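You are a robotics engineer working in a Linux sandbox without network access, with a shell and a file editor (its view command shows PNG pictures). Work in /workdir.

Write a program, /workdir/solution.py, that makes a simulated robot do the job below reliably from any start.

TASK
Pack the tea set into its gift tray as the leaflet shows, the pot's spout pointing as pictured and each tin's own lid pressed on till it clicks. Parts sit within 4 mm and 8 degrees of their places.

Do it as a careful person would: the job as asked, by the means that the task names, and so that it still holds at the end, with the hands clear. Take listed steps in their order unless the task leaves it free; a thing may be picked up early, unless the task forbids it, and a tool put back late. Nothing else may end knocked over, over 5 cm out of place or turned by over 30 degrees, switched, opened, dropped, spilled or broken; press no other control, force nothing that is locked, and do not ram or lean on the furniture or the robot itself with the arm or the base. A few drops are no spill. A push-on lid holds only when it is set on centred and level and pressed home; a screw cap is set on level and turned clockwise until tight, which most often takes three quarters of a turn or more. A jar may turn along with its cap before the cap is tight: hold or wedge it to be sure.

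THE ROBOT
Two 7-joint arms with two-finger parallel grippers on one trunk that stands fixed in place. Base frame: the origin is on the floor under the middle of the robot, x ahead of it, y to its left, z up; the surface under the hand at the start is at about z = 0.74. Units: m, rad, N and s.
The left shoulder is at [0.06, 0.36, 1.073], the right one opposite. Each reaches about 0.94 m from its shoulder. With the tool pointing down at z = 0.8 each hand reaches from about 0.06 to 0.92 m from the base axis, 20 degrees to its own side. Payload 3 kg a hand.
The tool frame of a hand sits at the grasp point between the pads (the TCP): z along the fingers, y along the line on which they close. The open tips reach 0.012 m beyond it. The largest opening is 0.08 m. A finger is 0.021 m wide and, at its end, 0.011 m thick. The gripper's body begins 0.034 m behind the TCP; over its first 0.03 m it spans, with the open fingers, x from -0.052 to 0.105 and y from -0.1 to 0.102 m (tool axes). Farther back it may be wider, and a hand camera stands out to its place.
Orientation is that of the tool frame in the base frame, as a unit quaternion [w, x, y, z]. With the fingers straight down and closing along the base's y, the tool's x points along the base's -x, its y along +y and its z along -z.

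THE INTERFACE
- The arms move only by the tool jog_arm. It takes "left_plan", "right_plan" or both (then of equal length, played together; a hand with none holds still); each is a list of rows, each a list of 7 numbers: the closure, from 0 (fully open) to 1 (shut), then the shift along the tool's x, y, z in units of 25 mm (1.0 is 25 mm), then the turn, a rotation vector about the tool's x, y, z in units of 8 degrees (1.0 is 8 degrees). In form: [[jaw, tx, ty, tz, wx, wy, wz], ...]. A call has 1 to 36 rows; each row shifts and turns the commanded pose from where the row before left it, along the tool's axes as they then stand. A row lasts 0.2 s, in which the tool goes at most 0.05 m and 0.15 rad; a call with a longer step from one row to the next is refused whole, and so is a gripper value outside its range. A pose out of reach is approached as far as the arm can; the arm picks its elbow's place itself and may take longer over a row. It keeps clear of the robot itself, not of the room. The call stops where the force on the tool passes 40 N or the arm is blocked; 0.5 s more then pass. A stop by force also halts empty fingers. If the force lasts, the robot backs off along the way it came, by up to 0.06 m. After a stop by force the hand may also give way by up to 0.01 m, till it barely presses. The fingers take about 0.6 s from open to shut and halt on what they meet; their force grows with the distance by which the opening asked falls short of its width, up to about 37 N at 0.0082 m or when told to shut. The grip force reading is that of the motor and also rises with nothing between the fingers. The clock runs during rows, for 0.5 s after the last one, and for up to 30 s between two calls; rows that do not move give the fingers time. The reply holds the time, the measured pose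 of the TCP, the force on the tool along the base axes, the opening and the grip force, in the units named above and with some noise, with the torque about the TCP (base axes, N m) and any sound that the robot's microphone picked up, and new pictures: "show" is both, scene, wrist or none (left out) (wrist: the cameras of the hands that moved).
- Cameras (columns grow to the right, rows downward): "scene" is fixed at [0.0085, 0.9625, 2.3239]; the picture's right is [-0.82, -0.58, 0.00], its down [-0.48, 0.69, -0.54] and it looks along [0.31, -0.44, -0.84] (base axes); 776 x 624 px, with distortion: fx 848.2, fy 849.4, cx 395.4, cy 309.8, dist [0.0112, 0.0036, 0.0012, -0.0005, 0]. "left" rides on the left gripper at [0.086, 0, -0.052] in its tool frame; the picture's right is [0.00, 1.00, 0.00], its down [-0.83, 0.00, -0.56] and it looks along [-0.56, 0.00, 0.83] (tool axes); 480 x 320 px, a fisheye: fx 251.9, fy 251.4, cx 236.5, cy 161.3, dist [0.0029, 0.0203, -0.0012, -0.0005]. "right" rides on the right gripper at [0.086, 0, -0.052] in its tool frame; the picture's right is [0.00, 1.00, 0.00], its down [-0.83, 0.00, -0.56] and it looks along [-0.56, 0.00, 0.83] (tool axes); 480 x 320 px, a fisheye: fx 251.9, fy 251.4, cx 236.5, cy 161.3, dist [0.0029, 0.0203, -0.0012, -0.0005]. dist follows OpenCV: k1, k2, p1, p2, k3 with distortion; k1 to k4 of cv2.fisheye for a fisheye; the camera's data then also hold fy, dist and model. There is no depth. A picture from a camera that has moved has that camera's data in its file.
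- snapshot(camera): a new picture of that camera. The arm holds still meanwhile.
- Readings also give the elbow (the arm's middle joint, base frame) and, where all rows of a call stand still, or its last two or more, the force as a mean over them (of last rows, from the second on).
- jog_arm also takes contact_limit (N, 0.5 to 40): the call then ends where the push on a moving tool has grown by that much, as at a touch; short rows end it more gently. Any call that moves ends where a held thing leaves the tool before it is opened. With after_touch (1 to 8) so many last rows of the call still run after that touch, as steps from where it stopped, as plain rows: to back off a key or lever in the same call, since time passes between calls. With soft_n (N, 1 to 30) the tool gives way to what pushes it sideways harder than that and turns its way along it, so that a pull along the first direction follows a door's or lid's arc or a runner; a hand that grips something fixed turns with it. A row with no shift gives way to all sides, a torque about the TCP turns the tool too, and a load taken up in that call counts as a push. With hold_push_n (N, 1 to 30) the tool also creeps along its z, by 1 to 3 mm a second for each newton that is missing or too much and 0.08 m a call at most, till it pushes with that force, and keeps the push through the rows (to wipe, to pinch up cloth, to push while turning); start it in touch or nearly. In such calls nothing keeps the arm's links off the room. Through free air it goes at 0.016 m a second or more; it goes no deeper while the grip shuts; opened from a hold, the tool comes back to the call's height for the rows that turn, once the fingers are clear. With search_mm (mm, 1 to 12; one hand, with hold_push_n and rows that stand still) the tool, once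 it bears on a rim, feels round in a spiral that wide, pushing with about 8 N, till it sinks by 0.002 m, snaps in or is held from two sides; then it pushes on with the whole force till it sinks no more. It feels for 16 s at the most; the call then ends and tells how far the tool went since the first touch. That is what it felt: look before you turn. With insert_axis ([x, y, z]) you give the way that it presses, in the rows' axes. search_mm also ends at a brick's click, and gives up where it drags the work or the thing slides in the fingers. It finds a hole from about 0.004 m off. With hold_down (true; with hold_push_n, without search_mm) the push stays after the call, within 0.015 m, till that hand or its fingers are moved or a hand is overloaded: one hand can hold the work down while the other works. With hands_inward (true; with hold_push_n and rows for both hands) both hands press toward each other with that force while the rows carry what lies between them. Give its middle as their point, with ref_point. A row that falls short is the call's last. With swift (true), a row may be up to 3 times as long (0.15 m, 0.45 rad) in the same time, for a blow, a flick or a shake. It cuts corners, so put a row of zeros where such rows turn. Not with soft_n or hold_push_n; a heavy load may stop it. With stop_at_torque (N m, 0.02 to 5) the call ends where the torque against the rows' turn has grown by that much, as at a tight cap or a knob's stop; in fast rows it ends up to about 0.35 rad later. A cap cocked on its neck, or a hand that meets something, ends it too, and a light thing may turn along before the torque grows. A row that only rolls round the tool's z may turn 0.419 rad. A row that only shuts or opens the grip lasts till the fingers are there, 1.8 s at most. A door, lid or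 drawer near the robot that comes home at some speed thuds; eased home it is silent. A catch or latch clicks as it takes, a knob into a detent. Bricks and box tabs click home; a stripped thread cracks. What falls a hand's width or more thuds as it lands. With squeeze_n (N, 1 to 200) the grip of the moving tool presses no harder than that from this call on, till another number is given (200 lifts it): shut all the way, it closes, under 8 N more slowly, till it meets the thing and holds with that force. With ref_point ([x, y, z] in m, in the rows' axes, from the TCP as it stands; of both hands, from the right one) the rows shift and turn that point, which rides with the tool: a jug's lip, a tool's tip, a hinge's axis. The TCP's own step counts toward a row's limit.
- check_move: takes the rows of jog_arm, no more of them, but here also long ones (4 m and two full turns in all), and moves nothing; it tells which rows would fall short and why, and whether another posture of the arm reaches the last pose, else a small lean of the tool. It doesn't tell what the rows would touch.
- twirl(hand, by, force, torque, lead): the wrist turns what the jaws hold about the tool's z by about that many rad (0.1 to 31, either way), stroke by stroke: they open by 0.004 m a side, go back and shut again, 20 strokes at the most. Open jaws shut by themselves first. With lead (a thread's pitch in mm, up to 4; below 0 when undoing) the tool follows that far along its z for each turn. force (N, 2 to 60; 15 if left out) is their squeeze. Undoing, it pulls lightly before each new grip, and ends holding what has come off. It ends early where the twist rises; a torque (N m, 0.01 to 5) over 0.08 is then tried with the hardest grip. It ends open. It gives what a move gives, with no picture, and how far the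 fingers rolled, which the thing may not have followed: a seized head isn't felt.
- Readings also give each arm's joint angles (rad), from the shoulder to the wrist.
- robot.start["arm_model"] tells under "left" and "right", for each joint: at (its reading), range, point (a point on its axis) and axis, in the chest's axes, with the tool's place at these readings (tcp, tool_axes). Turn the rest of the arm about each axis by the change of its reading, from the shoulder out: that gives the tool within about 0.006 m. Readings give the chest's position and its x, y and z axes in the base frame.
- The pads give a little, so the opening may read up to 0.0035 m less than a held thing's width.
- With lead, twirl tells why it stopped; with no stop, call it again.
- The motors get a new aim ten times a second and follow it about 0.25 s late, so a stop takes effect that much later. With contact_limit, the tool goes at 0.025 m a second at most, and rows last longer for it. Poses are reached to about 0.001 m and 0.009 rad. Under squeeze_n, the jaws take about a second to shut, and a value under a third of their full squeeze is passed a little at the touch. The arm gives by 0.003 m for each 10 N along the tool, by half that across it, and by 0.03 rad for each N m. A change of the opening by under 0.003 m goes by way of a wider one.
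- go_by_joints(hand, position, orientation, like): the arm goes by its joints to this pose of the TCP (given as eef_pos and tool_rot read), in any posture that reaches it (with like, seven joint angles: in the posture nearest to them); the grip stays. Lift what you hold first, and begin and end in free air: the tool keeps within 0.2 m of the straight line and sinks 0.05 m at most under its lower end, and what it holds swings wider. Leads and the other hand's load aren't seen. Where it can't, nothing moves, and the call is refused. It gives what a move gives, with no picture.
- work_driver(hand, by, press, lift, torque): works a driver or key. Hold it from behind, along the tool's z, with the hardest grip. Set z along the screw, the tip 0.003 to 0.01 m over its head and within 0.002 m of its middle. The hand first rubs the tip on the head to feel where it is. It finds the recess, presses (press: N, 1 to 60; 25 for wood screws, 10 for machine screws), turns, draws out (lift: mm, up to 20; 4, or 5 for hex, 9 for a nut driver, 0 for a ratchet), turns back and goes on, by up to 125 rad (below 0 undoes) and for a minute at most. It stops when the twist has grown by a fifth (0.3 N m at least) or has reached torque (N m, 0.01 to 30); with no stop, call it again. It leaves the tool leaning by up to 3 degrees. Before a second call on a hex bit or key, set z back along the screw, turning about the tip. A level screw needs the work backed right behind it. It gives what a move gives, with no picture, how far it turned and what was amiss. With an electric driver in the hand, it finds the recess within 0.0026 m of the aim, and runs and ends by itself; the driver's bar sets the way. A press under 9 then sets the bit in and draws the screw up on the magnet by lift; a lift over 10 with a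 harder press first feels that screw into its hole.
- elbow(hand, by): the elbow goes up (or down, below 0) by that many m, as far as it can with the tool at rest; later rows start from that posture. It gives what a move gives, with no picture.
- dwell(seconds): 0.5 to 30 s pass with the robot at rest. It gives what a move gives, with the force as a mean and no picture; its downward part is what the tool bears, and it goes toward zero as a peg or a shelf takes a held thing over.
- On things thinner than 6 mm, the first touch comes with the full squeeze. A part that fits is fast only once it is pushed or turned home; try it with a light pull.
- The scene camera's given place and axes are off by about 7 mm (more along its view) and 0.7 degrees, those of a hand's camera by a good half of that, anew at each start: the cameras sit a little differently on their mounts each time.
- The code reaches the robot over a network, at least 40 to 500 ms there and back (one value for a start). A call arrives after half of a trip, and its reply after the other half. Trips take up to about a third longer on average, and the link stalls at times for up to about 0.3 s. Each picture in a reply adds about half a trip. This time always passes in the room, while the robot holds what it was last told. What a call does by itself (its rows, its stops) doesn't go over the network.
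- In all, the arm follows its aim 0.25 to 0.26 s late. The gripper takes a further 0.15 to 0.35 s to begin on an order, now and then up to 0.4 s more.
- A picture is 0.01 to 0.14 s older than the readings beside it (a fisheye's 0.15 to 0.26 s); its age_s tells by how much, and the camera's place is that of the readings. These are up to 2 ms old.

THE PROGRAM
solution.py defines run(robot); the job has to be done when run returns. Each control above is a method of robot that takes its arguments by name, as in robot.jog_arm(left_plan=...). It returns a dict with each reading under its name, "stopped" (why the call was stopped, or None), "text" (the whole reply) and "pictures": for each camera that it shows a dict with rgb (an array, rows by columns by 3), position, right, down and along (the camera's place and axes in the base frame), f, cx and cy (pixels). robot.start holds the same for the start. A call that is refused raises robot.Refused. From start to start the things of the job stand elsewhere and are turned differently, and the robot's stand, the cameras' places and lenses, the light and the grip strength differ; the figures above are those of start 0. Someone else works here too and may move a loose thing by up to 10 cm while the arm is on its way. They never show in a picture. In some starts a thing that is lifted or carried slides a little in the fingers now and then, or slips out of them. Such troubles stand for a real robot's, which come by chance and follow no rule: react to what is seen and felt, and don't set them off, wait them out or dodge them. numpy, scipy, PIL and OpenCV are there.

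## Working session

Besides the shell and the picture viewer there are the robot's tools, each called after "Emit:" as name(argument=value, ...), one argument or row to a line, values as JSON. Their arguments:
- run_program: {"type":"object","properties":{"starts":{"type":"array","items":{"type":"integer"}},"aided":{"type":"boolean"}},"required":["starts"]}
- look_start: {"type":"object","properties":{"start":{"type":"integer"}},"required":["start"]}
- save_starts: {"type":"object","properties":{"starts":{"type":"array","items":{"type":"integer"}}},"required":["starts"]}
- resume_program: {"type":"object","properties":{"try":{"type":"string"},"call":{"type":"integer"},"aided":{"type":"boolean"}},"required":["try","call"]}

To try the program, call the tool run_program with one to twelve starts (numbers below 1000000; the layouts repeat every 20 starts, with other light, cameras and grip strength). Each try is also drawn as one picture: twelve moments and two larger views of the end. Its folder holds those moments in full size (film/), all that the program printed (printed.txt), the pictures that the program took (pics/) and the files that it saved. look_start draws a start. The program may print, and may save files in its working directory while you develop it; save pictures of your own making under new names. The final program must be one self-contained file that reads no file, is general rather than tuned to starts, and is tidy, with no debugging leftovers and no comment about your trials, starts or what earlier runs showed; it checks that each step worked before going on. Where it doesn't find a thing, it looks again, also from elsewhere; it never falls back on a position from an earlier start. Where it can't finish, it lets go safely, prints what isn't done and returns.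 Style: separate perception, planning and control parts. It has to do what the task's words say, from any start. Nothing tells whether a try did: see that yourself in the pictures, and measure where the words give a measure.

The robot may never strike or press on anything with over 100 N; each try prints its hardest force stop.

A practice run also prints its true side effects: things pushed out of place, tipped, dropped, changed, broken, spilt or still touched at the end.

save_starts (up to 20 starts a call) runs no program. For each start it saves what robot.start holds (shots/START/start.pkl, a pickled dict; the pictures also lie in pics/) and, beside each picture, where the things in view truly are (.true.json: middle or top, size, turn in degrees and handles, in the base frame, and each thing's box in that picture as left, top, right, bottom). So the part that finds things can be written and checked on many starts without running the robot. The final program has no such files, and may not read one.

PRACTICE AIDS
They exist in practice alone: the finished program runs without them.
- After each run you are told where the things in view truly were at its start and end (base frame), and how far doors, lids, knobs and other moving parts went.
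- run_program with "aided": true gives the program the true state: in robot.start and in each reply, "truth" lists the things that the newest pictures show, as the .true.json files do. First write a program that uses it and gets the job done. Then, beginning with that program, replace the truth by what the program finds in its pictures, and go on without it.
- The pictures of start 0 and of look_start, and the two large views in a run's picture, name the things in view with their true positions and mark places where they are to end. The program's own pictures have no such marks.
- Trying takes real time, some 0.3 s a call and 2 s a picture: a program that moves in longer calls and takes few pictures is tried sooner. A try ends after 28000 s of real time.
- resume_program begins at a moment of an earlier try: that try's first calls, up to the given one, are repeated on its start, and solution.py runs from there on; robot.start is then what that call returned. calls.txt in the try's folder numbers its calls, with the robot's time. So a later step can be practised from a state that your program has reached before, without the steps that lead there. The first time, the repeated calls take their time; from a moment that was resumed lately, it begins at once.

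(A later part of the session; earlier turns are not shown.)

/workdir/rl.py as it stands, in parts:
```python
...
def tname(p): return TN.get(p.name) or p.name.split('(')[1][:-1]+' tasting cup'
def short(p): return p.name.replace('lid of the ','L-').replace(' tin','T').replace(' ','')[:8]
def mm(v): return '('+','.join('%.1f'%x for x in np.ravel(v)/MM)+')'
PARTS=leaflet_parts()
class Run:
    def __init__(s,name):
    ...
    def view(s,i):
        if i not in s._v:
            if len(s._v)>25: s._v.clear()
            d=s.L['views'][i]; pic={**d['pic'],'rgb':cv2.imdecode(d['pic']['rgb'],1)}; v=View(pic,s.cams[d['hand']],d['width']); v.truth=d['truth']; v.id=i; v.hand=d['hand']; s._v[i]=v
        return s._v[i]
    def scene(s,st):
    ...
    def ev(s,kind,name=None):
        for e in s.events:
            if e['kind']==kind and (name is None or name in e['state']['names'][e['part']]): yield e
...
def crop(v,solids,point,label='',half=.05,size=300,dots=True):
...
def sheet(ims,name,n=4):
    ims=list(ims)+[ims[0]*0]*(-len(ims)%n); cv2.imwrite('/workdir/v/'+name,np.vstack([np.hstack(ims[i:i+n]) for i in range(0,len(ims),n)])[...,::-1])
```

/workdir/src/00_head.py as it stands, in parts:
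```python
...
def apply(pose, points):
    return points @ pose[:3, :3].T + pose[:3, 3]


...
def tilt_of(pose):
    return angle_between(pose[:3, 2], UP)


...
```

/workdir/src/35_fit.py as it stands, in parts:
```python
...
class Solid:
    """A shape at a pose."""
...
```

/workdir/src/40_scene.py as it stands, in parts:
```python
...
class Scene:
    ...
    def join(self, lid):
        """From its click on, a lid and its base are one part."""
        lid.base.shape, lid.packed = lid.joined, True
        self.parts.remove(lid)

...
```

```bash
cd /workdir && grep -n -A45 "advance L-red" runs/012_start109/dev.txt | cut -c1-190 | head -150
```

```text
139:1491 == advance L-redT
140-1504    untwist left [-2.7  1.   2.1  2.3 -0.8  1.5  0.3] [-1.  -0.4  0.   2.4  0.   1.1 -0.4]
141-1519    review L-redT v81 0.92 moved (1.3,-0.9,-0.8) tilt 0 err(1.1,0.6,-0.4) tilt 0/0
142-1520    move L-redT right final from [ 0.36 -0.34] pitch -10>-10 head -170>-140 w 37.2 gaps (7.0,3.0)
143-1530    refit L-redT v83 0.80 moved (-0.1,-0.1,-0.0) tilt 0 err(1.0,0.5,-0.1) tilt 0/0
144-1532    feel touched False miss (-0.1,0.4,0.3) F [-0.2, -0.2, 0.6]
145-1534    grip w 36.9 f 24.6
146-1550    held L-redT v84 0.48 moved (2.6,1.6,3.7) tilt 4 err(3.5,3.6,3.9) tilt 4/0
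147-1550    track v84 True (1.1,3.0,0.1) yaw -89.8
148-1550    refit redT v84 0.45 moved (0.5,0.9,0.0) tilt 0 err(0.5,-0.2,0.7) tilt 0/0 yaw 1
149-1562    feel touched True miss (-0.2,1.1,19.1) F [0.1, -0.4, 0.0]
150-1567    held L-redT v85 0.45 moved (4.8,4.3,6.1) tilt 7 err(8.9,7.5,9.9) tilt 7/4
151-1567    track v85 True (0.4,-0.2,0.1) yaw -90.0
152-1567    refit redT v85 0.46 moved (-0.0,0.6,0.0) tilt 0 err(0.7,0.1,0.8) tilt 0/0 yaw -0
153-1574    held L-redT v86 0.40 moved (5.6,5.9,8.9) tilt 10 err(12.6,13.6,19.1) tilt 10/11
154-1574    track v86 True (0.0,-0.0,-0.1) yaw -90.0
155-1574    refit redT v86 0.42 moved (-0.3,-0.0,0.0) tilt 0 err(0.5,0.0,0.6) tilt 0/0 yaw -0
156-1582    held L-redT v87 0.40 moved (0.1,-0.7,0.4) tilt 9 err(9.0,12.6,21.7) tilt 9/20
157-1582    track v87 True (0.1,-0.2,-0.1) yaw -90.0
158-1583    refit redT v87 0.37 moved (-0.2,0.2,0.0) tilt 0 err(0.4,0.1,0.6) tilt 0/0 yaw -0
159-1596    feel touched True miss (-0.6,0.7,37.5) F [-1.1, 0.1, 1.0]
160-1601    held L-redT v88 0.34 moved (1.1,1.1,2.2) tilt 1 err(9.1,10.7,25.6) tilt 1/24
161-1601    track v88 True (0.1,0.1,-0.0) yaw -89.9
162-1601    refit redT v88 0.36 moved (0.1,-0.5,0.0) tilt 0 err(0.6,-0.2,0.5) tilt 0/0 yaw -0
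163-1610    feel touched True miss (-0.3,0.3,40.9) F [-1.1, -0.3, 0.4]
164-1615    held L-redT v89 0.35 moved (0.3,0.6,1.2) tilt 1 err(9.4,11.5,27.3) tilt 1/25
165-1615    track v89 True (-0.2,0.2,0.1) yaw -90.0
166-1615    refit redT v89 0.36 moved (0.2,-0.3,0.0) tilt 0 err(0.6,0.6,0.6) tilt 0/0 yaw -2
167-1623    feel touched True miss (-0.4,0.7,40.4) F [-0.5, 0.9, 0.9]
168-1630    held L-redT v90 0.36 moved (0.3,0.3,0.8) tilt 0 err(10.0,11.1,27.8) tilt 0/25
169-1630    track v90 True (0.2,-0.1,-0.3) yaw -90.0
170-1630    refit redT v90 0.44 moved (-0.1,-0.2,0.0) tilt 0 err(0.7,0.3,0.3) tilt 0/0 yaw -1
171-1637    feel touched True miss (-0.2,0.7,42.7) F [-0.7, -0.2, 1.1]
172-1641    SETBACK Setback the lid of the red tin does not go down into its place
173-1646 == set_aside
174-1656    feel touched True miss (-1.0,-0.2,77.0) F [-0.1, 0.8, -1.1]
175-1663 == look_around [0.45 0.   0.82]
176-1688    track v91 True (-0.4,-0.1,1.0) yaw -89.7
177-1688    seated jug True (-0.1,-0.2,-0.5) tilt 0.5 yaw -0.0
178-1688    review jug v91 0.54 moved (0.6,0.4,-0.7) tilt 0 err(0.3,-0.4,0.7) tilt 0/0 yaw 4
179-1688    seated redT True (-0.0,1.4,1.2) tilt 0.0 yaw 1.6
180-1688    review redT v91 0.48 moved (-0.0,-0.3,1.2) tilt 0 err(0.5,0.3,2.5) tilt 0/0 yaw 2
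181-1688    seated greenT True (0.1,0.6,-0.7) tilt 0.7 yaw 3.0
182-1688    review greenT v91 0.59 moved (0.8,0.1,-0.9) tilt 1 err(0.2,0.8,0.6) tilt 1/0 yaw 2
183-1688    seated blackT True (1.5,0.3,-0.6) tilt 0.6 yaw -2.0
184-1688    review blackT v91 0.47 moved (0.4,-0.6,-0.6) tilt 1 err(1.1,1.0,0.7) tilt 1/0 yaw 1
185:1690 == advance L-redT
186-1719    track v93 True (0.5,0.6,0.0) yaw -89.9
187-1721    review L-redT v93 0.32 moved GONE  
188-1745    track v95 True (-0.2,-0.7,0.2) yaw -89.7
189-1745    seated jug True (-0.1,-0.4,-0.7) tilt 0.4 yaw -0.1
190-1745    review jug v95 0.55 moved (-0.1,0.0,-0.2) tilt 0 err(0.6,-0.5,0.7) tilt 0/0 yaw 4
191-1745    seated redT True (-0.1,2.2,-1.4) tilt 0.0 yaw 1.6
192-1745    review redT v95 0.56 moved (0.8,0.0,-2.6) tilt 0 err(1.6,0.2,0.2) tilt 0/0 yaw 2
193-1745    seated greenT True (-0.0,0.4,-0.6) tilt 0.7 yaw 3.1
194-1745    review greenT v95 0.57 moved (-0.2,0.2,0.1) tilt 1 err(0.3,0.8,1.0) tilt 1/0 yaw 2
195-1746    seated blackT True (1.5,0.3,-1.1) tilt 0.6 yaw -2.0
196-1746    review blackT v95 0.44 moved (-0.0,-0.0,-0.5) tilt 1 err(1.4,0.8,0.6) tilt 1/0 yaw 1
197-1774    examine L-redT v97 [ 0.4  -0.01] 0.58 tilt 34 err(-1.6,-0.2,7.3) tilt 34/163
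198-1774    SETBACK Setback things have been moved
199:1780 == advance L-redT
200-1796    track v99 True (-0.6,0.3,-0.3) yaw -89.9
201-1798    review L-redT v99 0.57 moved (-0.1,0.5,-1.1) tilt 34 err(-1.7,0.3,6.3) tilt 34/163
202-1799    move L-redT right final from [ 0.4  -0.02] pitch 29>-5 head 151>121 w 37.2 gaps (7.0,4.0)
203-1815    refit L-redT v101 0.44 moved (-0.2,0.1,-0.2) tilt 35 err(-1.9,0.3,6.1) tilt 35/163
204-1820    feel touched False miss (-0.2,-0.4,0.4) F [-0.4, -0.2, 0.3]
205-1823    grip w 36.3 f 24.6
206-1836    held L-redT v102 0.48 moved (-0.2,-0.3,-6.3) tilt 23 err(0.7,0.4,0.8) tilt 23/158
207-1836    track v102 True (0.2,0.5,-0.6) yaw -89.9
208-1836    refit redT v102 0.35 moved (-0.3,-1.3,0.0) tilt 0 err(0.7,-0.5,0.7) tilt 0/0 yaw 3
209-1845    held L-redT v103 0.56 moved (0.0,-0.2,0.4) tilt 0 err(0.7,0.1,1.3) tilt 0/178
210-1846    track v103 True (0.4,-0.2,-0.1) yaw -89.9
211-1846    refit redT v103 0.28 moved (-0.5,0.3,0.0) tilt 0 err(0.6,0.6,0.6) tilt 0/0 yaw 2
212-1854    feel touched True miss (0.9,0.6,17.5) F [0.5, -0.2, 1.7]
213-1860    held L-redT v104 0.59 moved (-0.0,-0.0,0.0) tilt 0 err(0.7,-0.4,0.9) tilt 0/178
214-1860    track v104 True (-0.2,-0.2,-0.1) yaw -89.9
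215-1860    refit redT v104 0.28 moved (-0.1,0.0,0.0) tilt 0 err(0.3,0.4,0.6) tilt 0/0 yaw 2
216-1868    feel touched True miss (0.3,1.1,17.5) F [-0.4, 0.2, 1.5]
217-1874    held L-redT v105 0.58 moved (-0.0,0.0,0.0) tilt 0 err(0.4,0.5,1.2) tilt 0/178
218-1874    track v105 True (0.2,-0.0,0.0) yaw -89.9
219-1874    refit redT v105 0.32 moved (-0.1,-0.1,-0.0) tilt 0 err(0.4,0.3,0.6) tilt 0/0 yaw 2
220-1882    feel touched True miss (0.5,0.7,17.5) F [0.2, -0.3, 0.5]
221-1888    held L-redT v106 0.55 moved (0.0,-0.1,0.3) tilt 0 err(0.4,0.0,1.2) tilt 0/178
222-1888    track v106 True (-0.0,0.1,-0.0) yaw -89.9
223-1888    refit redT v106 0.30 moved (0.1,-0.1,-0.0) tilt 0 err(0.4,0.3,0.5) tilt 0/0 yaw 4
224-1896    feel touched True miss (0.7,0.6,17.8) F [0.2, -0.5, 0.2]
225-1901    held L-redT v107 0.54 moved (0.1,-0.2,0.3) tilt 0 err(0.5,-0.1,1.1) tilt 0/178
226-1901    track v107 True (-0.0,-0.1,-0.0) yaw -89.9
227-1902    refit redT v107 0.28 moved (0.1,-0.0,-0.0) tilt 0 err(0.5,0.2,0.5) tilt 0/0 yaw 4
228-1910    feel touched True miss (0.2,0.1,18.4) F [-0.1, -0.8, 0.8]
229-1912    SETBACK Setback the lid of the red tin does not go down into its place
230-1916 == set_aside
231-1930    held L-redT v108 0.75 moved (0.1,0.3,-0.1) tilt 1 err(0.6,0.2,1.2) tilt 1/178
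232-1935    feel touched True miss (0.5,-0.1,10.3) F [-1.2, -0.4, 0.5]
233:1940 == advance L-redT
234-1957    review L-redT v109 0.77 moved (0.4,0.5,1.3) tilt 0 err(0.2,0.9,3.4) tilt 0/180
235-1958    move L-redT right final from [0.58 0.08] pitch 0>0 head 40>40 w 37.1 gaps (7.0,3.0)
236-1967    refit L-redT v111 0.69 moved (0.0,0.1,-1.1) tilt 2 err(0.3,1.0,2.4) tilt 2/180
237-1972    feel touched False miss (0.7,0.7,-0.3) F [0.2, 0.1, 0.4]
238-1974    grip w 37.4 f 24.5
239-1986    held L-redT v112 0.65 moved (-1.0,0.1,-0.8) tilt 0 err(-0.6,0.6,1.7) tilt 0/178
240-1987    track v112 True (0.2,0.6,0.3) yaw -89.8
241-1987    refit redT v112 0.45 moved (-0.6,0.4,0.0) tilt 0 err(0.1,0.3,0.8) tilt 0/0 yaw 1
242-1995    feel touched True miss (0.4,-0.2,17.7) F [-0.2, -0.2, 1.8]
243-2000    held L-redT v113 0.67 moved (0.0,0.2,-0.3) tilt 0 err(-0.6,0.4,0.8) tilt 0/178
244-2000    track v113 True (0.3,-0.2,-0.1) yaw -89.8
245-2000    refit redT v113 0.46 moved (-0.2,-0.0,0.0) tilt 0 err(0.3,0.1,0.7) tilt 0/0 yaw 1
246-2007    feel touched True miss (0.7,0.0,17.5) F [-0.5, -0.1, 0.4]
247-2012    held L-redT v114 0.68 moved (0.1,0.1,-0.2) tilt 0 err(-0.4,0.2,0.8) tilt 0/178
248-2012    track v114 True (-0.4,0.0,0.1) yaw -89.8
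249-2013    refit redT v114 0.51 moved (-0.0,-0.1,0.0) tilt 0 err(-0.1,0.1,0.8) tilt 0/0 yaw -0
250-2018    feel touched True miss (0.7,0.7,17.3) F [0.7, 0.2, 0.2]
251-2023    held L-redT v115 0.66 moved (0.0,0.0,-0.0) tilt 1 err(-0.2,0.5,1.2) tilt 1/179
252-2023    track v115 True (0.2,0.1,0.1) yaw -89.8
253-2023    refit redT v115 0.45 moved (-0.1,0.0,0.0) tilt 0 err(0.0,0.2,0.8) tilt 0/0 yaw -0
254-2028    feel touched True miss (0.3,0.3,17.5) F [-0.5, 0.3, 0.6]
255-2033    held L-redT v116 0.69 moved (0.0,-0.0,-0.0) tilt 0 err(0.4,0.6,0.7) tilt 0/178
256-2033    track v116 True (0.3,0.0,0.2) yaw -89.8
257-2033    refit redT v116 0.51 moved (0.1,0.1,0.0) tilt 0 err(0.4,0.3,1.0) tilt 0/0 yaw 1
258-2038    feel touched True miss (0.3,0.7,17.3) F [-0.2, 0.9, 0.3]
259-2041    SETBACK Setback the lid of the red tin does not go down into its place
260-2045 == set_aside
261-2061    held L-redT v117 0.62 moved (0.6,-0.1,-0.2) tilt 0 err(0.5,0.9,0.3) tilt 0/178
262-2068    feel touched True miss (-0.5,0.6,8.7) F [-0.4, 0.2, 0.7]
263:2074 == advance L-redT
264-2087    review L-redT v118 0.77 moved (-0.6,-0.4,2.0) tilt 0 err(0.3,0.7,3.0) tilt 0/180
265-2088    move L-redT right final from [0.58 0.07] pitch -0>0 head -30>-60 w 37.2 gaps (7.0,4.0)
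266-2098    refit L-redT v120 0.72 moved (0.2,0.5,0.1) tilt 0 err(0.5,1.2,0.5) tilt 0/180
267-2103    feel touched False miss (-0.2,-0.2,0.1) F [0.3, 0.3, 0.7]
268-2106    grip w 37.3 f 25.4
269-2119    held L-redT v121 0.64 moved (-0.1,0.9,0.9) tilt 0 err(-0.3,2.2,1.5) tilt 0/180
270-2119    track v121 True (0.2,-0.7,-0.2) yaw -89.9
271-2119    refit redT v121 0.44 moved (0.5,0.7,0.0) tilt 0 err(1.1,0.3,0.8) tilt 0/0 yaw 2
272-2125    feel touched True miss (0.4,0.1,17.6) F [-0.7, 0.1, 0.8]
273-2131    held L-redT v122 0.64 moved (0.0,0.2,0.3) tilt 0 err(-0.1,2.4,2.2) tilt 0/180
274-2131    track v122 True (-0.3,0.1,-0.1) yaw -89.9
275-2131    refit redT v122 0.44 moved (-0.0,0.1,0.0) tilt 0 err(0.8,0.4,0.7) tilt 0/0 yaw 2
276-2137    feel touched True miss (0.1,0.7,17.8) F [0.9, 0.0, 0.1]
277-2141    held L-redT v123 0.61 moved (0.0,0.1,0.1) tilt 0 err(-0.1,2.1,2.0) tilt 0/179
278-2142    track v123 True (0.0,0.2,-0.1) yaw -89.9
279-2142    refit redT v123 0.43 moved (0.1,0.0,0.0) tilt 0 err(0.9,0.6,0.6) tilt 0/0 yaw 2
280-2146    feel touched True miss (-0.2,0.2,18.2) F [0.0, 0.3, 0.5]
281-2151    held L-redT v124 0.63 moved (-0.1,0.1,0.1) tilt 0 err(-0.0,2.1,2.0) tilt 0/180
282-2152    track v124 True (0.1,-0.3,-0.0) yaw -89.9
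283-2152    refit redT v124 0.45 moved (-0.1,0.1,0.0) tilt 0 err(0.9,0.3,0.6) tilt 0/0 yaw 2
284-2156    feel touched True miss (0.7,-0.0,18.0) F [-0.5, -0.1, 0.9]
285-2161    held L-redT v125 0.63 moved (0.0,-0.0,-0.0) tilt 0 err(-0.9,2.0,2.0) tilt 0/179
286-2161    track v125 True (-0.2,-0.0,0.3) yaw -89.9
287-2161    refit redT v125 0.45 moved (0.1,0.1,0.0) tilt 0 err(0.8,0.4,0.9) tilt 0/0 yaw 2
288-2168    feel touched True miss (-0.4,0.0,17.9) F [0.0, -0.4, 0.3]
```

```bash
cd /workdir && cat > a15.py <<'E'
from rl import *
import sys
r=Run(sys.argv[1]); ids=list(map(int,sys.argv[2].split(',')))
ims=[]
for i in ids:
    v=r.view(i); e=[e for e in r.events if e['kind'] in('held','refit','review') and e['views'][0]==i]
    sol=[]
    for x in e[:2]:
        sc=r.scene(x['state']); sol.append(Solid(sc.parts[x['part']].shape,x['pose']))
    pt=sol[0].middle if sol and sol[0].pose is not None else v.tool[:3,3]
    ims+=[crop(v,sol,pt,'v%d'%i,dots=False,size=380,half=.06),crop(v,sol,pt,'v%d'%i,size=380,half=.06)]
sheet(ims,'a.png',4)
E
python a15.py 012_start109 83,84,85,86,87,102,103,112
```

```text
(no output)
```

View /workdir/v/a.png

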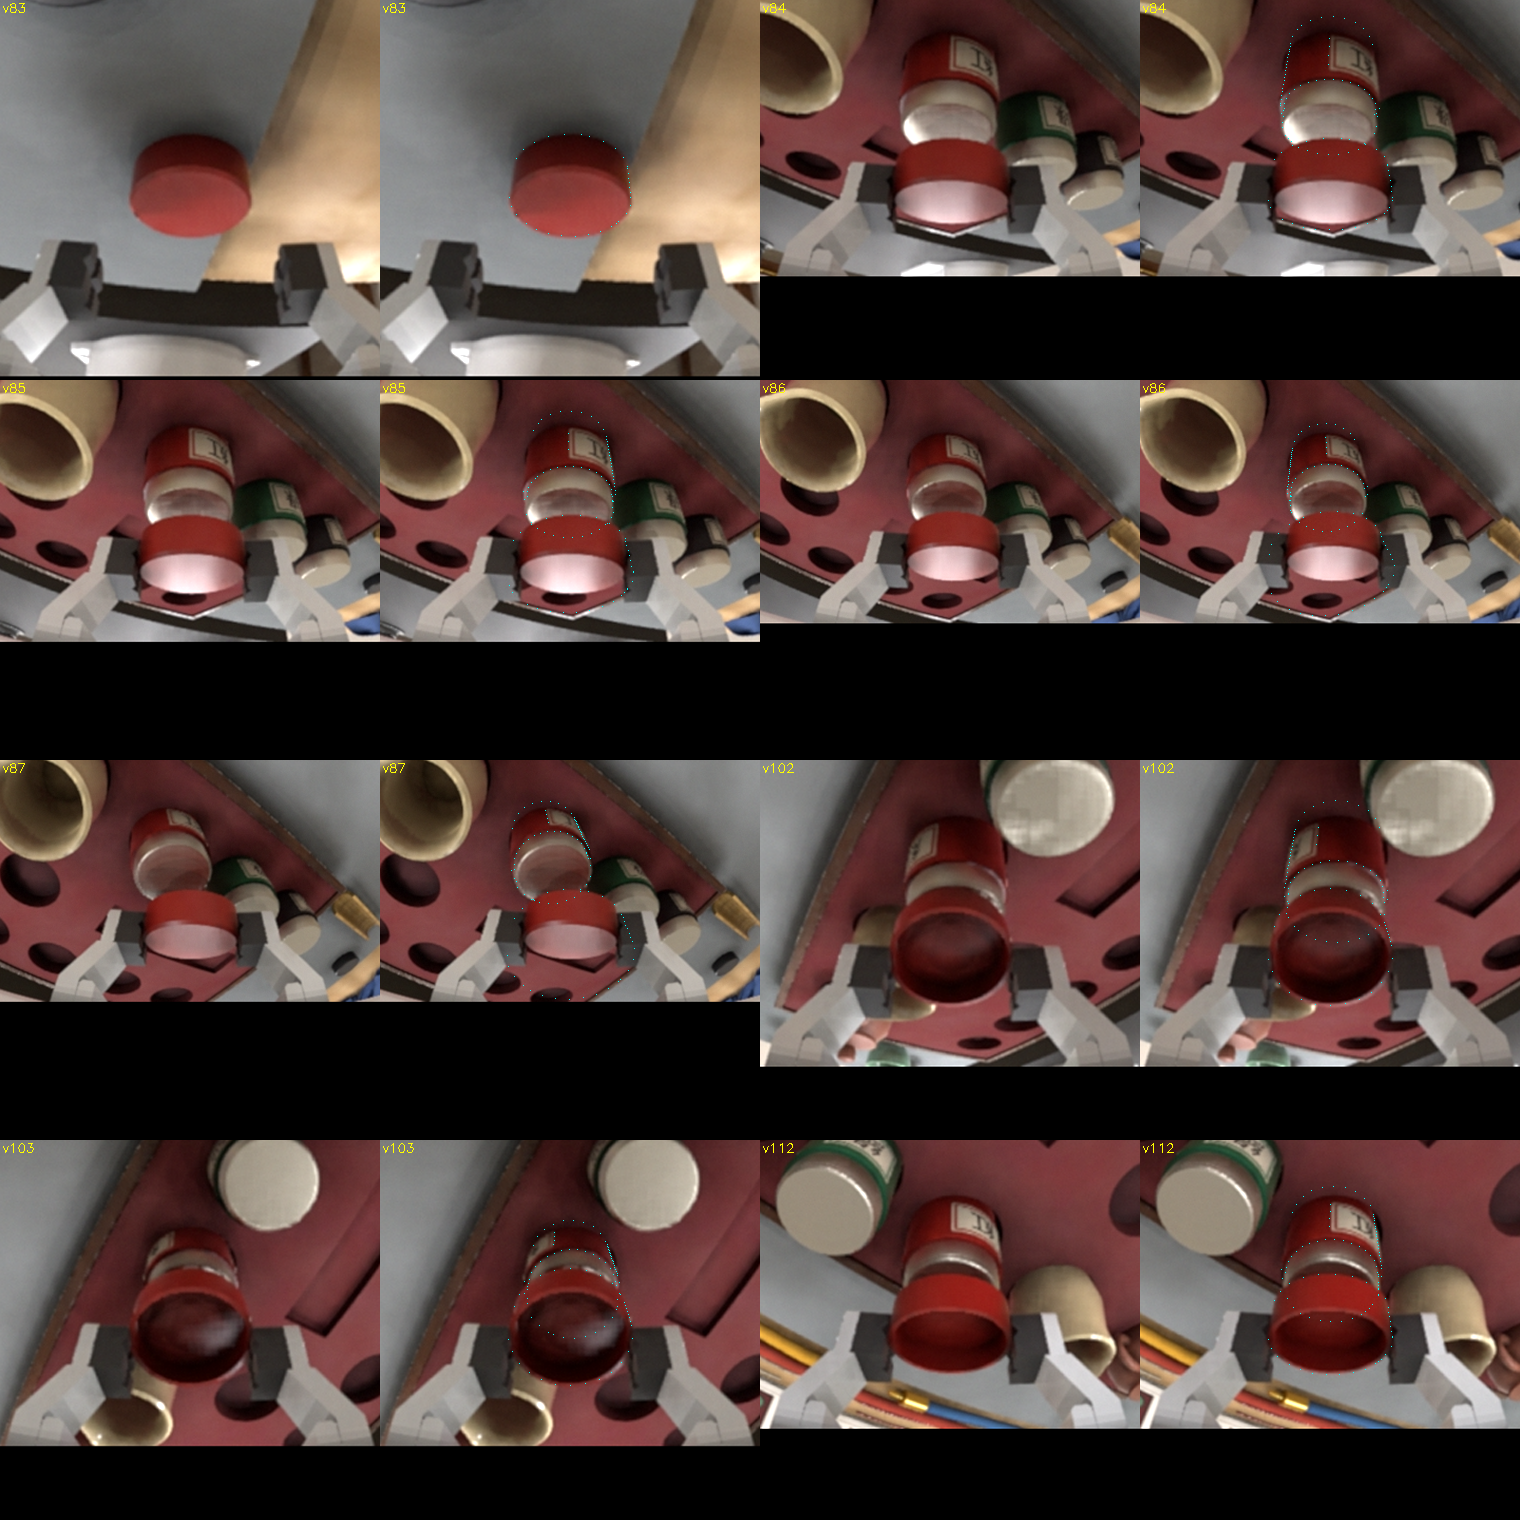

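```bash
cd /workdir && cat src/55_moves.py
```

```text
# ======================================================================================
# Planning: moves
# ======================================================================================

MOST_LEAN, MOST_ROLL = 62, 13  # degrees from straight down, and of the closing line from level
FINGER_GAP = 3 * MM  # the least by which each open finger stands off a part


@dataclass
class Move:
    """One hand takes a part and sets it down at the target pose."""
    part: Part
    hand: str
    held: np.ndarray  # the part's pose in the tool frame
    width: float
    gaps: tuple  # how far each finger stands off, when taking and when leaving
    target: np.ndarray
    final: bool  # whether the target is the part's place in the tray


def slant_costs(tools):
    """A cost that grows as the hand leans and as its closing line leaves the level; infinite past the bounds."""
    lean = np.degrees(np.arccos(np.clip(-tools[..., 2, 2], -1, 1)))
    roll = np.degrees(np.arcsin(np.clip(abs(tools[..., 2, 1]), 0, 1)))
    return np.where((lean < MOST_LEAN) & (roll < MOST_ROLL), lean / 12 + roll / 3, np.inf)


def room_costs(room):
    return np.where(room > 0, np.interp(room, (2, 4, 6, 10), (3, 1.2, 0.5, 0)), np.inf)


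def reach_costs(body, tools):
    """A cost that grows as a joint nears its limit, at the poses or on the way down to them."""
    spare = body.solve(np.r_[tools, pose_of(position=0.06 * UP) @ tools]).reshape(2, -1).min(0)
    return np.where(spare > 0.04, np.interp(spare, (0.04, 0.15, 0.4), (4, 1.5, 0)), np.inf)


def repeat_costs(tools, failed):
    """A cost for each likeness to a tool pose that has failed."""
    return sum(1.5 * np.exp(-((tools - pose)[:, :3] ** 2 @ (3, 3, 3, 1000)).sum(1)) for pose in failed)


def grasp_attitudes(shape, pose):
    """Tool axes, in the shape's frame, that close across its axis, and those that close along it."""
    tilted = tilt_of(pose) > 3
    level = heading_of(np.cross(UP, pose[2, :3])) % 10 if tilted else 0
    headings = (0, 180) if shape.long else np.arange(0, 360, 10) + level
    pitches = np.arange(-180, 180, 5) if tilted else (0, -10, 10, -20, 20, -30, 30, 45)
    across = Rotation.from_euler("ZY", list(itertools.product(headings, pitches)), degrees=True).as_matrix() @ DOWN
    ends = list(itertools.product(headings, (-90, 90)))
    along = Rotation.from_euler("ZX", ends, degrees=True).as_matrix() @ DOWN
    return [rotations[np.isfinite(slant_costs(pose[:3, :3] @ rotations))] for rotations in (across, along)]


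def grasps_of(shape, pose):
    """The grasps that suit a shape at that pose: tool poses in the shape's frame, their widths and their costs."""
    across, along = grasp_attitudes(shape, pose)
    kinds = [(across, *grip) for grip in shape.grips] + [(along, shape.height / 2, 5 * MM)] * shape.is_tin
    tools, widths, costs = [], [], []
    for rank, (rotations, height, depth) in enumerate(kinds):
        x, y, z = np.moveaxis((shape.cloud - height * UP).astype(np.float32) @ rotations.astype(np.float32), -1, 0)
        swept = (abs(x) < 11.5 * MM) & (z < 12.5 * MM - depth)
        bearing = swept & (abs(x) < 6 * MM) & (abs(z) < 4 * MM)
        near, far = (y * swept).max(1), (-y * swept).max(1)
        good = ((np.maximum(near, far) < (abs(y) * bearing).max(1) + 1.5 * MM) & (abs(near - far) < 1.5 * MM)
                & (z.min(1) + depth > -31 * MM) & (near + far < OPENING - 4 * FINGER_GAP))
        tools += [pose_of(rotation, height * UP - depth * rotation[:, 2]) for rotation in rotations[good]]
        widths.append((near + far)[good])
        costs.append(rank + abs(rotations[good, 2, 0]))
    return np.reshape(tools, (-1, 4, 4)), np.concatenate(widths), np.concatenate(costs)


def distinct(poses):
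    """The indices of the different poses, and for each pose its number among those."""
    keys = poses[:, :3].round(4).reshape(-1, 12) @ np.sqrt(np.arange(2, 14))
    return np.unique(keys.round(9), return_index=True, return_inverse=True)[1:]


class Planner:
    """Chooses the next move: straight into the tray if it can, else by way of a free spot on the board."""

    def __init__(self, scene, bodies):
        self.scene, self.bodies = scene, bodies
        self.hand = None  # the one that is out over the table
        self.carried = None  # the move whose part is in that hand
        self.failed = {hand: [] for hand in bodies}  # tool poses of moves that came to nothing

    def takes(self, part, terrain):
        """The grasps for which there is room where the part lies, with their widths, costs and margins."""
        if self.carried:
            return [np.array([value]) for value in (inverse(self.carried.held), self.carried.width, 0, 2)]
        grasps, widths, costs = grasps_of(part.shape, part.pose)
        sag = (part.cloud[:, 2] - self.scene.ground(part.cloud)).min()
        sag = 0 if self.scene.on_tray(part) else np.clip(sag, -3 * MM, 3 * MM)
        tools = shifted(part.pose, -sag * UP) @ grasps
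        room = terrain.room(tools, widths + 2 * FINGER_GAP)
        costs = costs + slant_costs(tools) + room_costs(room)
        return [values[room > 0] for values in (grasps, widths, costs, room)]

    def best_move(self, part, targets, penalties, final):
        """The cheapest pairing of a grasp and a target for which there is room and reach at both ends."""
        terrain = Terrain(self.scene, self.scene.known(but=[part]))
        grasps, widths, costs, rooms = self.takes(part, terrain)
        if not len(grasps) or not len(targets):
            return None
        taking, leaving = part.pose @ grasps, targets[:, None] @ grasps
        turning = 1 - (leaving[..., :3, 0] * taking[:, :3, 0]).sum(-1)
        pairs = penalties[:, None] + costs + slant_costs(leaving) + 0.2 * turning
        order = np.argsort(pairs, axis=None)[:min(np.isfinite(pairs).sum(), 30000)]
        for first in range(0, len(order), 3000):
            target, grasp = np.unravel_index(order[first:first + 3000], pairs.shape)
            index, back = distinct(leaving[target, grasp])
            room = terrain.room(leaving[target, grasp][index], widths[grasp][index] + 2 * FINGER_GAP)[back]
            total = pairs[target, grasp] + room_costs(room)
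            fitting = np.argsort(total)[:(room > 0).sum()]
            for group in np.split(fitting, [300]):
                hand, best = self.best_reach(taking[grasp[group]], leaving[target[group], grasp[group]], total[group])
                if hand:
                    k = group[best]
                    gaps = [FINGER_GAP + (margin - 2) * MM / 2 for margin in (rooms[grasp[k]], room[k])]
                    held, width = inverse(grasps[grasp[k]]), widths[grasp[k]]
                    return Move(part, hand, held, width, gaps, targets[target[k]], final)
        return None

    def best_reach(self, taking, leaving, costs):
        """The hand and the index of the pair of tool poses that cost least with reach counted in, or Nones."""
        best, least = (None, None), np.inf
        if len(costs):
            tools = np.r_[taking, leaving]
            index, back = distinct(tools)
            for hand in [self.hand] if self.carried else HANDS:
                extra = reach_costs(self.bodies[hand], tools[index]) + repeat_costs(tools[index], self.failed[hand])
                total = costs + extra[back].reshape(2, -1).sum(0) + 0.8 * (hand != self.hand)
                if total.min() < least:
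                    best, least = (hand, total.argmin()), total.min()
        return best

    def into_tray(self, part):
        goal = self.scene.goal(part)
        if any(overlapping(Solid(part.shape, goal), other) for other in self.scene.known(but=[part, part.base])):
            return None
        targets = np.array([spun(goal, angle) for angle in range(0, 360, part.shape.period or 10)])
        return self.best_move(part, targets, np.zeros(len(targets)), final=True)

    def free_spots(self, part, shun):
        """Places on the board that have room, and that a hand which can pack the part reaches; with their costs."""
        scene, plan = self.scene, self.scene.plan
        heights = Terrain(scene, scene.known(but=[part])).heights[2]
        level = abs(heights - scene.board_top) < MM
        inset, clear = (cv2.distanceTransform(mask.astype(np.uint8), cv2.DIST_L2, 3) * plan.cell
                        for mask in (level, heights < scene.board_top + MM))
        goal = scene.goal(part)[:3, 3]
        costs = 50 * np.clip(0.08 - clear, 0, None) + 3 * np.linalg.norm(plan.xy - goal[:2], axis=-1)
        costs[inset < np.hypot(*part.shape.cloud[:, :2].T).max() + 12 * MM] = np.inf
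        for point in shun:
            costs += 60 * np.clip(0.12 - np.linalg.norm(plan.xy - point[:2], axis=-1), 0, None)
        packers = [body for body in self.bodies.values() if body.reaches(goal + 0.03 * UP)]
        spots = []
        while len(spots) < 20 and np.isfinite(costs.min()):
            cost, spot = costs.min(), np.r_[plan.xy.reshape(-1, 2)[costs.argmin()], scene.board_top]
            costs[np.linalg.norm(plan.xy - spot[:2], axis=-1) < 0.035] = np.inf
            if any(body.reaches(spot + 0.03 * UP) for body in packers):
                spots.append((spot, cost))
        return spots

    def onto_board(self, part, shun=()):
        """A move that leaves a part at a free spot, upright or at least more nearly so."""
        tilt, up = tilt_of(part.pose), part.pose[2, :3]
        axis = unit(np.cross(UP, up)) if tilt > 1 else np.array([1.0, 0.0, 0.0])
        leans = [(0, 0)] + [(lean, lean / 5) for lean in (12, 24, 60, 90, 105) if lean < tilt - 35]
        leans += [(tilt, 30)] * int(tilt > 45)
        wanted = heading_of(self.scene.goal(part)[:3, 0])
        targets, penalties = [], []
        for spot, cost in self.free_spots(part, shun):
            for (lean, penalty), angle in itertools.product(leans, range(-180, 180, 20)):
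                rotation = turn("z", wanted + angle) @ turn(axis, -lean)
                lowest = ((part.shape.cloud - part.shape.centre) @ rotation[2]).min()
                targets.append(placed(part.shape, rotation, spot - lowest * UP))
                penalties.append(cost + penalty + abs(wrapped(angle, part.shape.period or 1)) / 90)
        return self.best_move(part, np.array(targets), np.array(penalties), final=False)

    def hemmed_in_by(self, part):
        """A part beside the tray that could no longer be taken once this one is packed, if there is one."""
        packed = [other for other in self.scene.known(but=[part]) if not self.scene.astray(other)]
        coming = Solid(part.shape, self.scene.goal(part))
        near = self.scene.around(coming.middle, [part, *packed], 0.16)
        if near:
            before, after = Terrain(self.scene, packed), Terrain(self.scene, [*packed, coming])
            for other in near:
                if not len(self.takes(other, after)[0]) and len(self.takes(other, before)[0]):
                    return other
        return None

    def next_move(self, part):
        """The move that brings a part nearer to being packed, which may be to clear another out of its way."""
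        goal = self.scene.goal(part)[:3, 3]
        later = self.hemmed_in_by(part)
        move = later and self.onto_board(later, shun=[goal, later.middle]) or self.into_tray(part)
        neighbours = [other for point in (goal, part.middle) for other in self.scene.around(point, but=[part])
                      if self.scene.astray(other)]
        neighbours.sort(key=lambda other: min(np.linalg.norm(other.middle - point) for point in (goal, part.middle)))
        if move is None and not any(self.scene.on_tray(other) for other in neighbours):
            move = self.onto_board(part, shun=[part.middle] if tilt_of(part.pose) < 10 else [])
        for other in neighbours:
            move = move or self.onto_board(other, shun=[goal, part.middle])
        return move
```

```bash
cd /workdir && cat > a16.py <<'E'
from rl import *
# true motion of held parts in the tool frame, relative to the expected pose before the fit
for d in sorted(glob.glob('runs/012_*')):
    r=Run(d[5:]); out=[]; last=None
    for e in r.ev('held'):
        V=r.L['views'][e['views'][0]]; name=e['state']['names'][e['part']]; p=next(p for p in PARTS if p.name==name)
        sh=p.shape; before=e['state']['poses'][e['part']]
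        tt=[t for t in V['truth'] or [] if t['name']==tname(p)]
        if not tt: continue
        m=apply(before,sh.centre); t=min(tt,key=lambda t:np.linalg.norm(m-t['centre']))
        R=V['pose'][:3,:3]; a=(np.array(t['centre'])-m)@R; b=(np.array(t['centre'])-apply(e['pose'],sh.centre))@R
        if name!=last and (np.linalg.norm(a)>.0025 or np.linalg.norm(b)>.0025 or abs(tilt_of(before)-t.get('tilt',0))>3) or (name==last and np.linalg.norm(a-b)>.002): out.append('%s v%d before%s after%s tilt %.0f>%.0f/%.0f'%(short(p),e['views'][0],mm(a),mm(b),tilt_of(before),tilt_of(e['pose']),t.get('tilt',0)))
        last=name
    print(d[9:],len(list(r.ev('held')))); print('\n'.join('    '+o for o in out))
E
python a16.py
```

```text
start101 71
    L-pot v44 before(-1.3,-0.5,1.5) after(2.6,0.2,-4.1) tilt 0>1/1
    L-pot v75 before(-1.8,1.4,-8.4) after(5.0,1.2,-10.4) tilt 105>126/78
    L-pot v86 before(1.2,1.3,0.3) after(7.8,0.9,-5.5) tilt 60>47/57
    L-pot v112 before(0.7,0.7,1.8) after(3.4,0.3,-3.3) tilt 0>1/1
    tortoise v167 before(2.0,0.6,-0.1) after(19.5,0.4,-8.5) tilt 0>18/0
start102 22
    scoop v47 before(-1.7,-0.1,2.0) after(-1.0,0.0,-0.3) tilt 0>0/0
start109 69
    L-pot v42 before(-1.4,0.2,1.7) after(3.3,-0.3,-3.7) tilt 0>3/1
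    L-redT v84 before(-1.9,0.9,0.5) after(-4.2,0.5,4.7) tilt 0>4/0
    L-redT v85 before(-4.7,-0.3,4.4) after(-10.3,-0.4,11.2) tilt 0>7/4
    L-redT v86 before(-10.2,0.4,10.4) after(-18.2,0.5,19.4) tilt 0>10/11
    L-redT v88 before(-17.6,0.0,19.9) after(-19.6,-0.1,21.7) tilt 0>1/24
    L-redT v102 before(0.8,1.2,7.0) after(0.1,0.8,0.8) tilt 0>23/158
    scoop v280 before(2.6,0.2,0.8) after(0.2,0.7,0.3) tilt 0>0/1
start110 34
    L-pot v40 before(-1.1,-0.0,1.6) after(2.9,0.3,-3.2) tilt 0>3/1
    redT v54 before(0.7,-1.0,5.4) after(-0.1,-0.3,1.5) tilt 0>1/0
    blackT v75 before(1.7,-1.7,0.9) after(-0.0,-1.1,0.2) tilt 12>12/12
    L-redT v88 before(-1.0,-1.3,2.3) after(-1.8,-0.7,1.0) tilt 0>1/2
    cup4(blu v147 before(0.9,1.0,0.7) after(8.2,-0.2,-3.2) tilt 0>3/0
    cup4(blu v169 before(-1.8,-1.4,1.3) after(-2.3,-1.0,1.0) tilt 0>1/3
start112 26
    L-greenT v103 before(-1.0,0.5,4.2) after(-1.6,-0.1,0.8) tilt 0>1/2
    cup1(gre v118 before(-0.3,-0.4,0.3) after(2.4,-0.9,-1.0) tilt 0>1/1
    cup4(blu v133 before(1.5,0.4,-0.7) after(7.8,-1.0,-4.4) tilt 0>2/0
    cup4(blu v139 before(0.3,1.2,-0.2) after(1.9,0.7,-1.7) tilt 0>2/4
start113 32
    L-pot v40 before(1.5,0.9,0.4) after(1.9,0.5,-2.6) tilt 0>4/2
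    greenT v70 before(-2.0,-0.5,0.5) after(-0.9,-0.2,-0.4) tilt 0>0/4
start114 30
    scoop v105 before(1.5,-0.4,2.3) after(1.1,-0.2,-0.1) tilt 0>2/3
    scoop v110 before(0.8,-1.0,1.6) after(1.0,-0.7,-0.5) tilt 0>2/3
start115 27
    L-pot v45 before(2.5,-1.1,-0.7) after(7.0,-0.9,-3.6) tilt 60>48/55
start116 47
    pot v42 before(0.9,-0.2,0.9) after(-0.3,-1.0,-0.7) tilt 0>1/5
    L-pot v47 before(0.6,0.0,0.6) after(2.6,-0.4,-4.8) tilt 0>0/0
    tortoise v139 before(3.1,1.1,-0.4) after(0.9,1.0,-0.4) tilt 0>0/0
    cup1(gre v144 before(1.2,-0.0,0.1) after(2.8,0.2,-0.8) tilt 0>0/0
start117 38
    L-pot v42 before(1.8,-0.5,-1.7) after(2.4,0.0,-3.3) tilt 0>1/1
    redT v58 before(1.1,1.4,-2.1) after(4.4,0.6,-3.3) tilt 12>11/13
    scoop v129 before(2.4,-0.5,-1.2) after(0.5,0.0,-0.8) tilt 0>1/0
    tortoise v139 before(-0.6,-1.1,-1.2) after(13.0,0.0,-6.5) tilt 0>30/1
start118 28
    L-pot v50 before(0.4,-0.5,0.2) after(1.4,-0.8,-3.3) tilt 0>2/1
    tortoise v109 before(1.8,-2.2,2.1) after(-0.1,-0.5,-0.7) tilt 0>3/13
    cup1(gre v119 before(1.1,-0.4,0.5) after(2.8,-0.5,-1.2) tilt 0>1/0
    cup5(whi v148 before(-3.1,-0.1,1.2) after(-2.8,-0.3,0.9) tilt 0>1/2
start119 25
```

```bash
cd /workdir && grep -n -A75 "advance L-redT" runs/012_start117/dev.txt | grep -v " track v\| seated\|review [jgbp]" | cut -c1-170 | head -90
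```

```text
166:1798 == advance L-redT
167-1819    review L-redT v89 0.92 moved (-0.3,-2.1,1.7) tilt 0 err(-0.1,-0.6,0.1) tilt 0/0
168-1820    move L-redT left final from [ 0.49 -0.14] pitch -0>0 head -40>-40 w 37.2 gaps (7.0,3.0)
169-1830    refit L-redT v91 0.90 moved (-0.1,-0.1,0.1) tilt 0 err(-0.2,-0.6,-0.7) tilt 0/0
170-1835    feel touched False miss (-0.4,-0.3,-0.7) F [0.6, -0.5, 0.1]
171-1839    grip w 37.2 f 22.0
172-1857    held L-redT v92 0.89 moved (-1.8,0.7,1.0) tilt 1 err(-1.2,0.8,-0.5) tilt 1/1
174-1858    refit redT v92 0.51 moved (-0.3,0.1,0.0) tilt 0 err(0.0,-0.6,0.2) tilt 0/0 yaw 2
175-1868    feel touched True miss (-0.7,0.6,14.8) F [-1.0, 0.7, 0.1]
176-1879    held L-redT v93 0.83 moved (-0.0,-0.2,0.1) tilt 0 err(-0.9,0.8,0.2) tilt 0/2
178-1879    refit redT v93 0.46 moved (0.2,-0.2,0.0) tilt 0 err(0.2,-0.5,0.2) tilt 0/0 yaw 2
179-1890    feel touched True miss (-0.3,0.5,15.0) F [-1.1, 0.8, 0.6]
180-1898    held L-redT v94 0.85 moved (-0.1,0.0,0.1) tilt 0 err(-1.1,-0.1,-0.2) tilt 0/2
182-1898    refit redT v94 0.48 moved (0.1,0.2,0.0) tilt 0 err(0.3,-0.5,0.1) tilt 0/0 yaw 2
183-1910    feel touched True miss (-0.5,0.3,16.5) F [-0.3, 0.4, 0.2]
184-1917    held L-redT v95 0.84 moved (-0.1,0.1,0.1) tilt 1 err(-1.2,0.3,0.3) tilt 1/2
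186-1917    refit redT v95 0.45 moved (0.1,0.1,0.0) tilt 0 err(0.2,-0.3,0.1) tilt 0/0 yaw 3
187-1927    feel touched True miss (-0.1,-0.1,15.0) F [0.6, 0.6, -0.3]
188-1936    held L-redT v96 0.86 moved (0.0,0.0,0.0) tilt 0 err(-1.2,0.4,0.3) tilt 0/2
190-1936    refit redT v96 0.46 moved (-0.4,0.2,0.0) tilt 0 err(0.1,0.0,0.1) tilt 0/0 yaw 1
191-1948    feel touched True miss (-0.1,0.9,15.3) F [-0.6, 0.4, -0.2]
192-1953    SETBACK Setback the lid of the red tin does not go down into its place
193-1959 == set_aside
194-1970    feel touched True miss (1.3,1.2,77.1) F [-0.2, -1.0, 0.7]
195-1976 == look_around [0.56 0.21 0.82]
199-1999    review redT v97 0.43 moved (4.2,1.4,-3.5) tilt 166 err(4.0,1.7,-3.3) tilt 166/0 yaw 8
204-2001 == advance redT
206-2033    review redT v99 0.46 moved (-3.0,-0.8,4.1) tilt 180 err(1.0,0.9,0.8) tilt 180/0 yaw 1
207-2039    move redT right SPOT [ 0.5  -0.02] from [0.56 0.21] pitch -0>-0 head -131>149 w 36.8 gaps (3.0,7.0)
208-2059    refit redT v101 0.28 moved (0.5,0.7,-0.2) tilt 178 err(1.5,1.6,0.6) tilt 178/0 yaw -0
209-2059    SETBACK Setback the red tin is no longer where it was
210-2065 == advance redT
211-2072    elbow right 0.11>0.05 [ 0.3  1.2  1.   1.1 -1.   1.3 -2.8] [ 0.6  1.   0.4  1.2 -0.4  1.1 -3. ]
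213-2096    review redT v102 0.40 moved (-0.4,-0.3,0.0) tilt 179 err(0.6,0.6,0.8) tilt 179/0 yaw 1
214-2101    move redT right SPOT [ 0.5  -0.02] from [0.56 0.21] pitch 1>1 head 133>105 w 36.8 gaps (3.0,7.0)
215-2118    refit redT v104 0.21 moved (0.4,-0.1,0.0) tilt 178 err(1.0,0.5,0.8) tilt 178/0 yaw 0
216-2118    SETBACK Setback the red tin is no longer where it was
217-2122 == advance redT
219-2149    review redT v105 0.40 moved (0.1,0.2,-0.0) tilt 179 err(0.8,0.8,0.8) tilt 179/0 yaw 0
220-2152    move redT right SPOT [ 0.5  -0.02] from [0.56 0.21] pitch 1>1 head 47>-9 w 36.7 gaps (3.0,7.0)
221-2167    refit redT v107 0.22 moved (-1.3,-0.6,-0.0) tilt 179 err(-0.6,0.2,0.8) tilt 179/0 yaw -1
222-2167    SETBACK Setback the red tin is no longer where it was
223-2173 == advance redT
225-2205    review redT v108 0.42 moved (-1.1,-1.4,-0.0) tilt 178 err(-0.3,-0.6,0.8) tilt 178/0 yaw -1
226-2208    move redT left SPOT [ 0.5  -0.02] from [0.56 0.21] pitch 2>2 head -125>-159 w 36.8 gaps (3.0,7.0)
227-2221    refit redT v110 0.13 moved (0.1,0.0,-0.0) tilt 177 err(-0.2,-0.6,0.8) tilt 177/0 yaw -2
228-2221    SETBACK Setback the red tin is no longer where it was
229-2224 == advance redT
231-2244    review redT v111 0.39 moved (-0.2,0.1,-1.2) tilt 178 err(-0.5,-0.6,-0.4) tilt 178/0 yaw -2
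232-2247    move redT left SPOT [ 0.5  -0.02] from [0.56 0.21] pitch 3>3 head 47>-12 w 36.8 gaps (3.0,7.0)
233-2260    refit redT v113 0.21 moved (-0.1,-0.5,-1.4) tilt 178 err(-0.7,-1.0,-1.8) tilt 178/0 yaw -2
234-2260    SETBACK Setback the red tin is no longer where it was
235-2264 == advance redT
237-2285    review redT v114 0.35 moved (0.1,-0.5,-0.7) tilt 177 err(-0.4,-1.1,-1.1) tilt 177/0 yaw -2
238-2288    SETBACK Setback no hand can take the red tin
239-2295 == advance L-greenT
240-2314    review L-greenT v116 0.91 moved (0.4,0.6,1.4) tilt 0 err(-0.1,-0.6,0.7) tilt 0/0
241-2317    move L-greenT left final from [ 0.71 -0.1 ] pitch 0>0 head 60>70 w 37.2 gaps (7.0,3.0)
```

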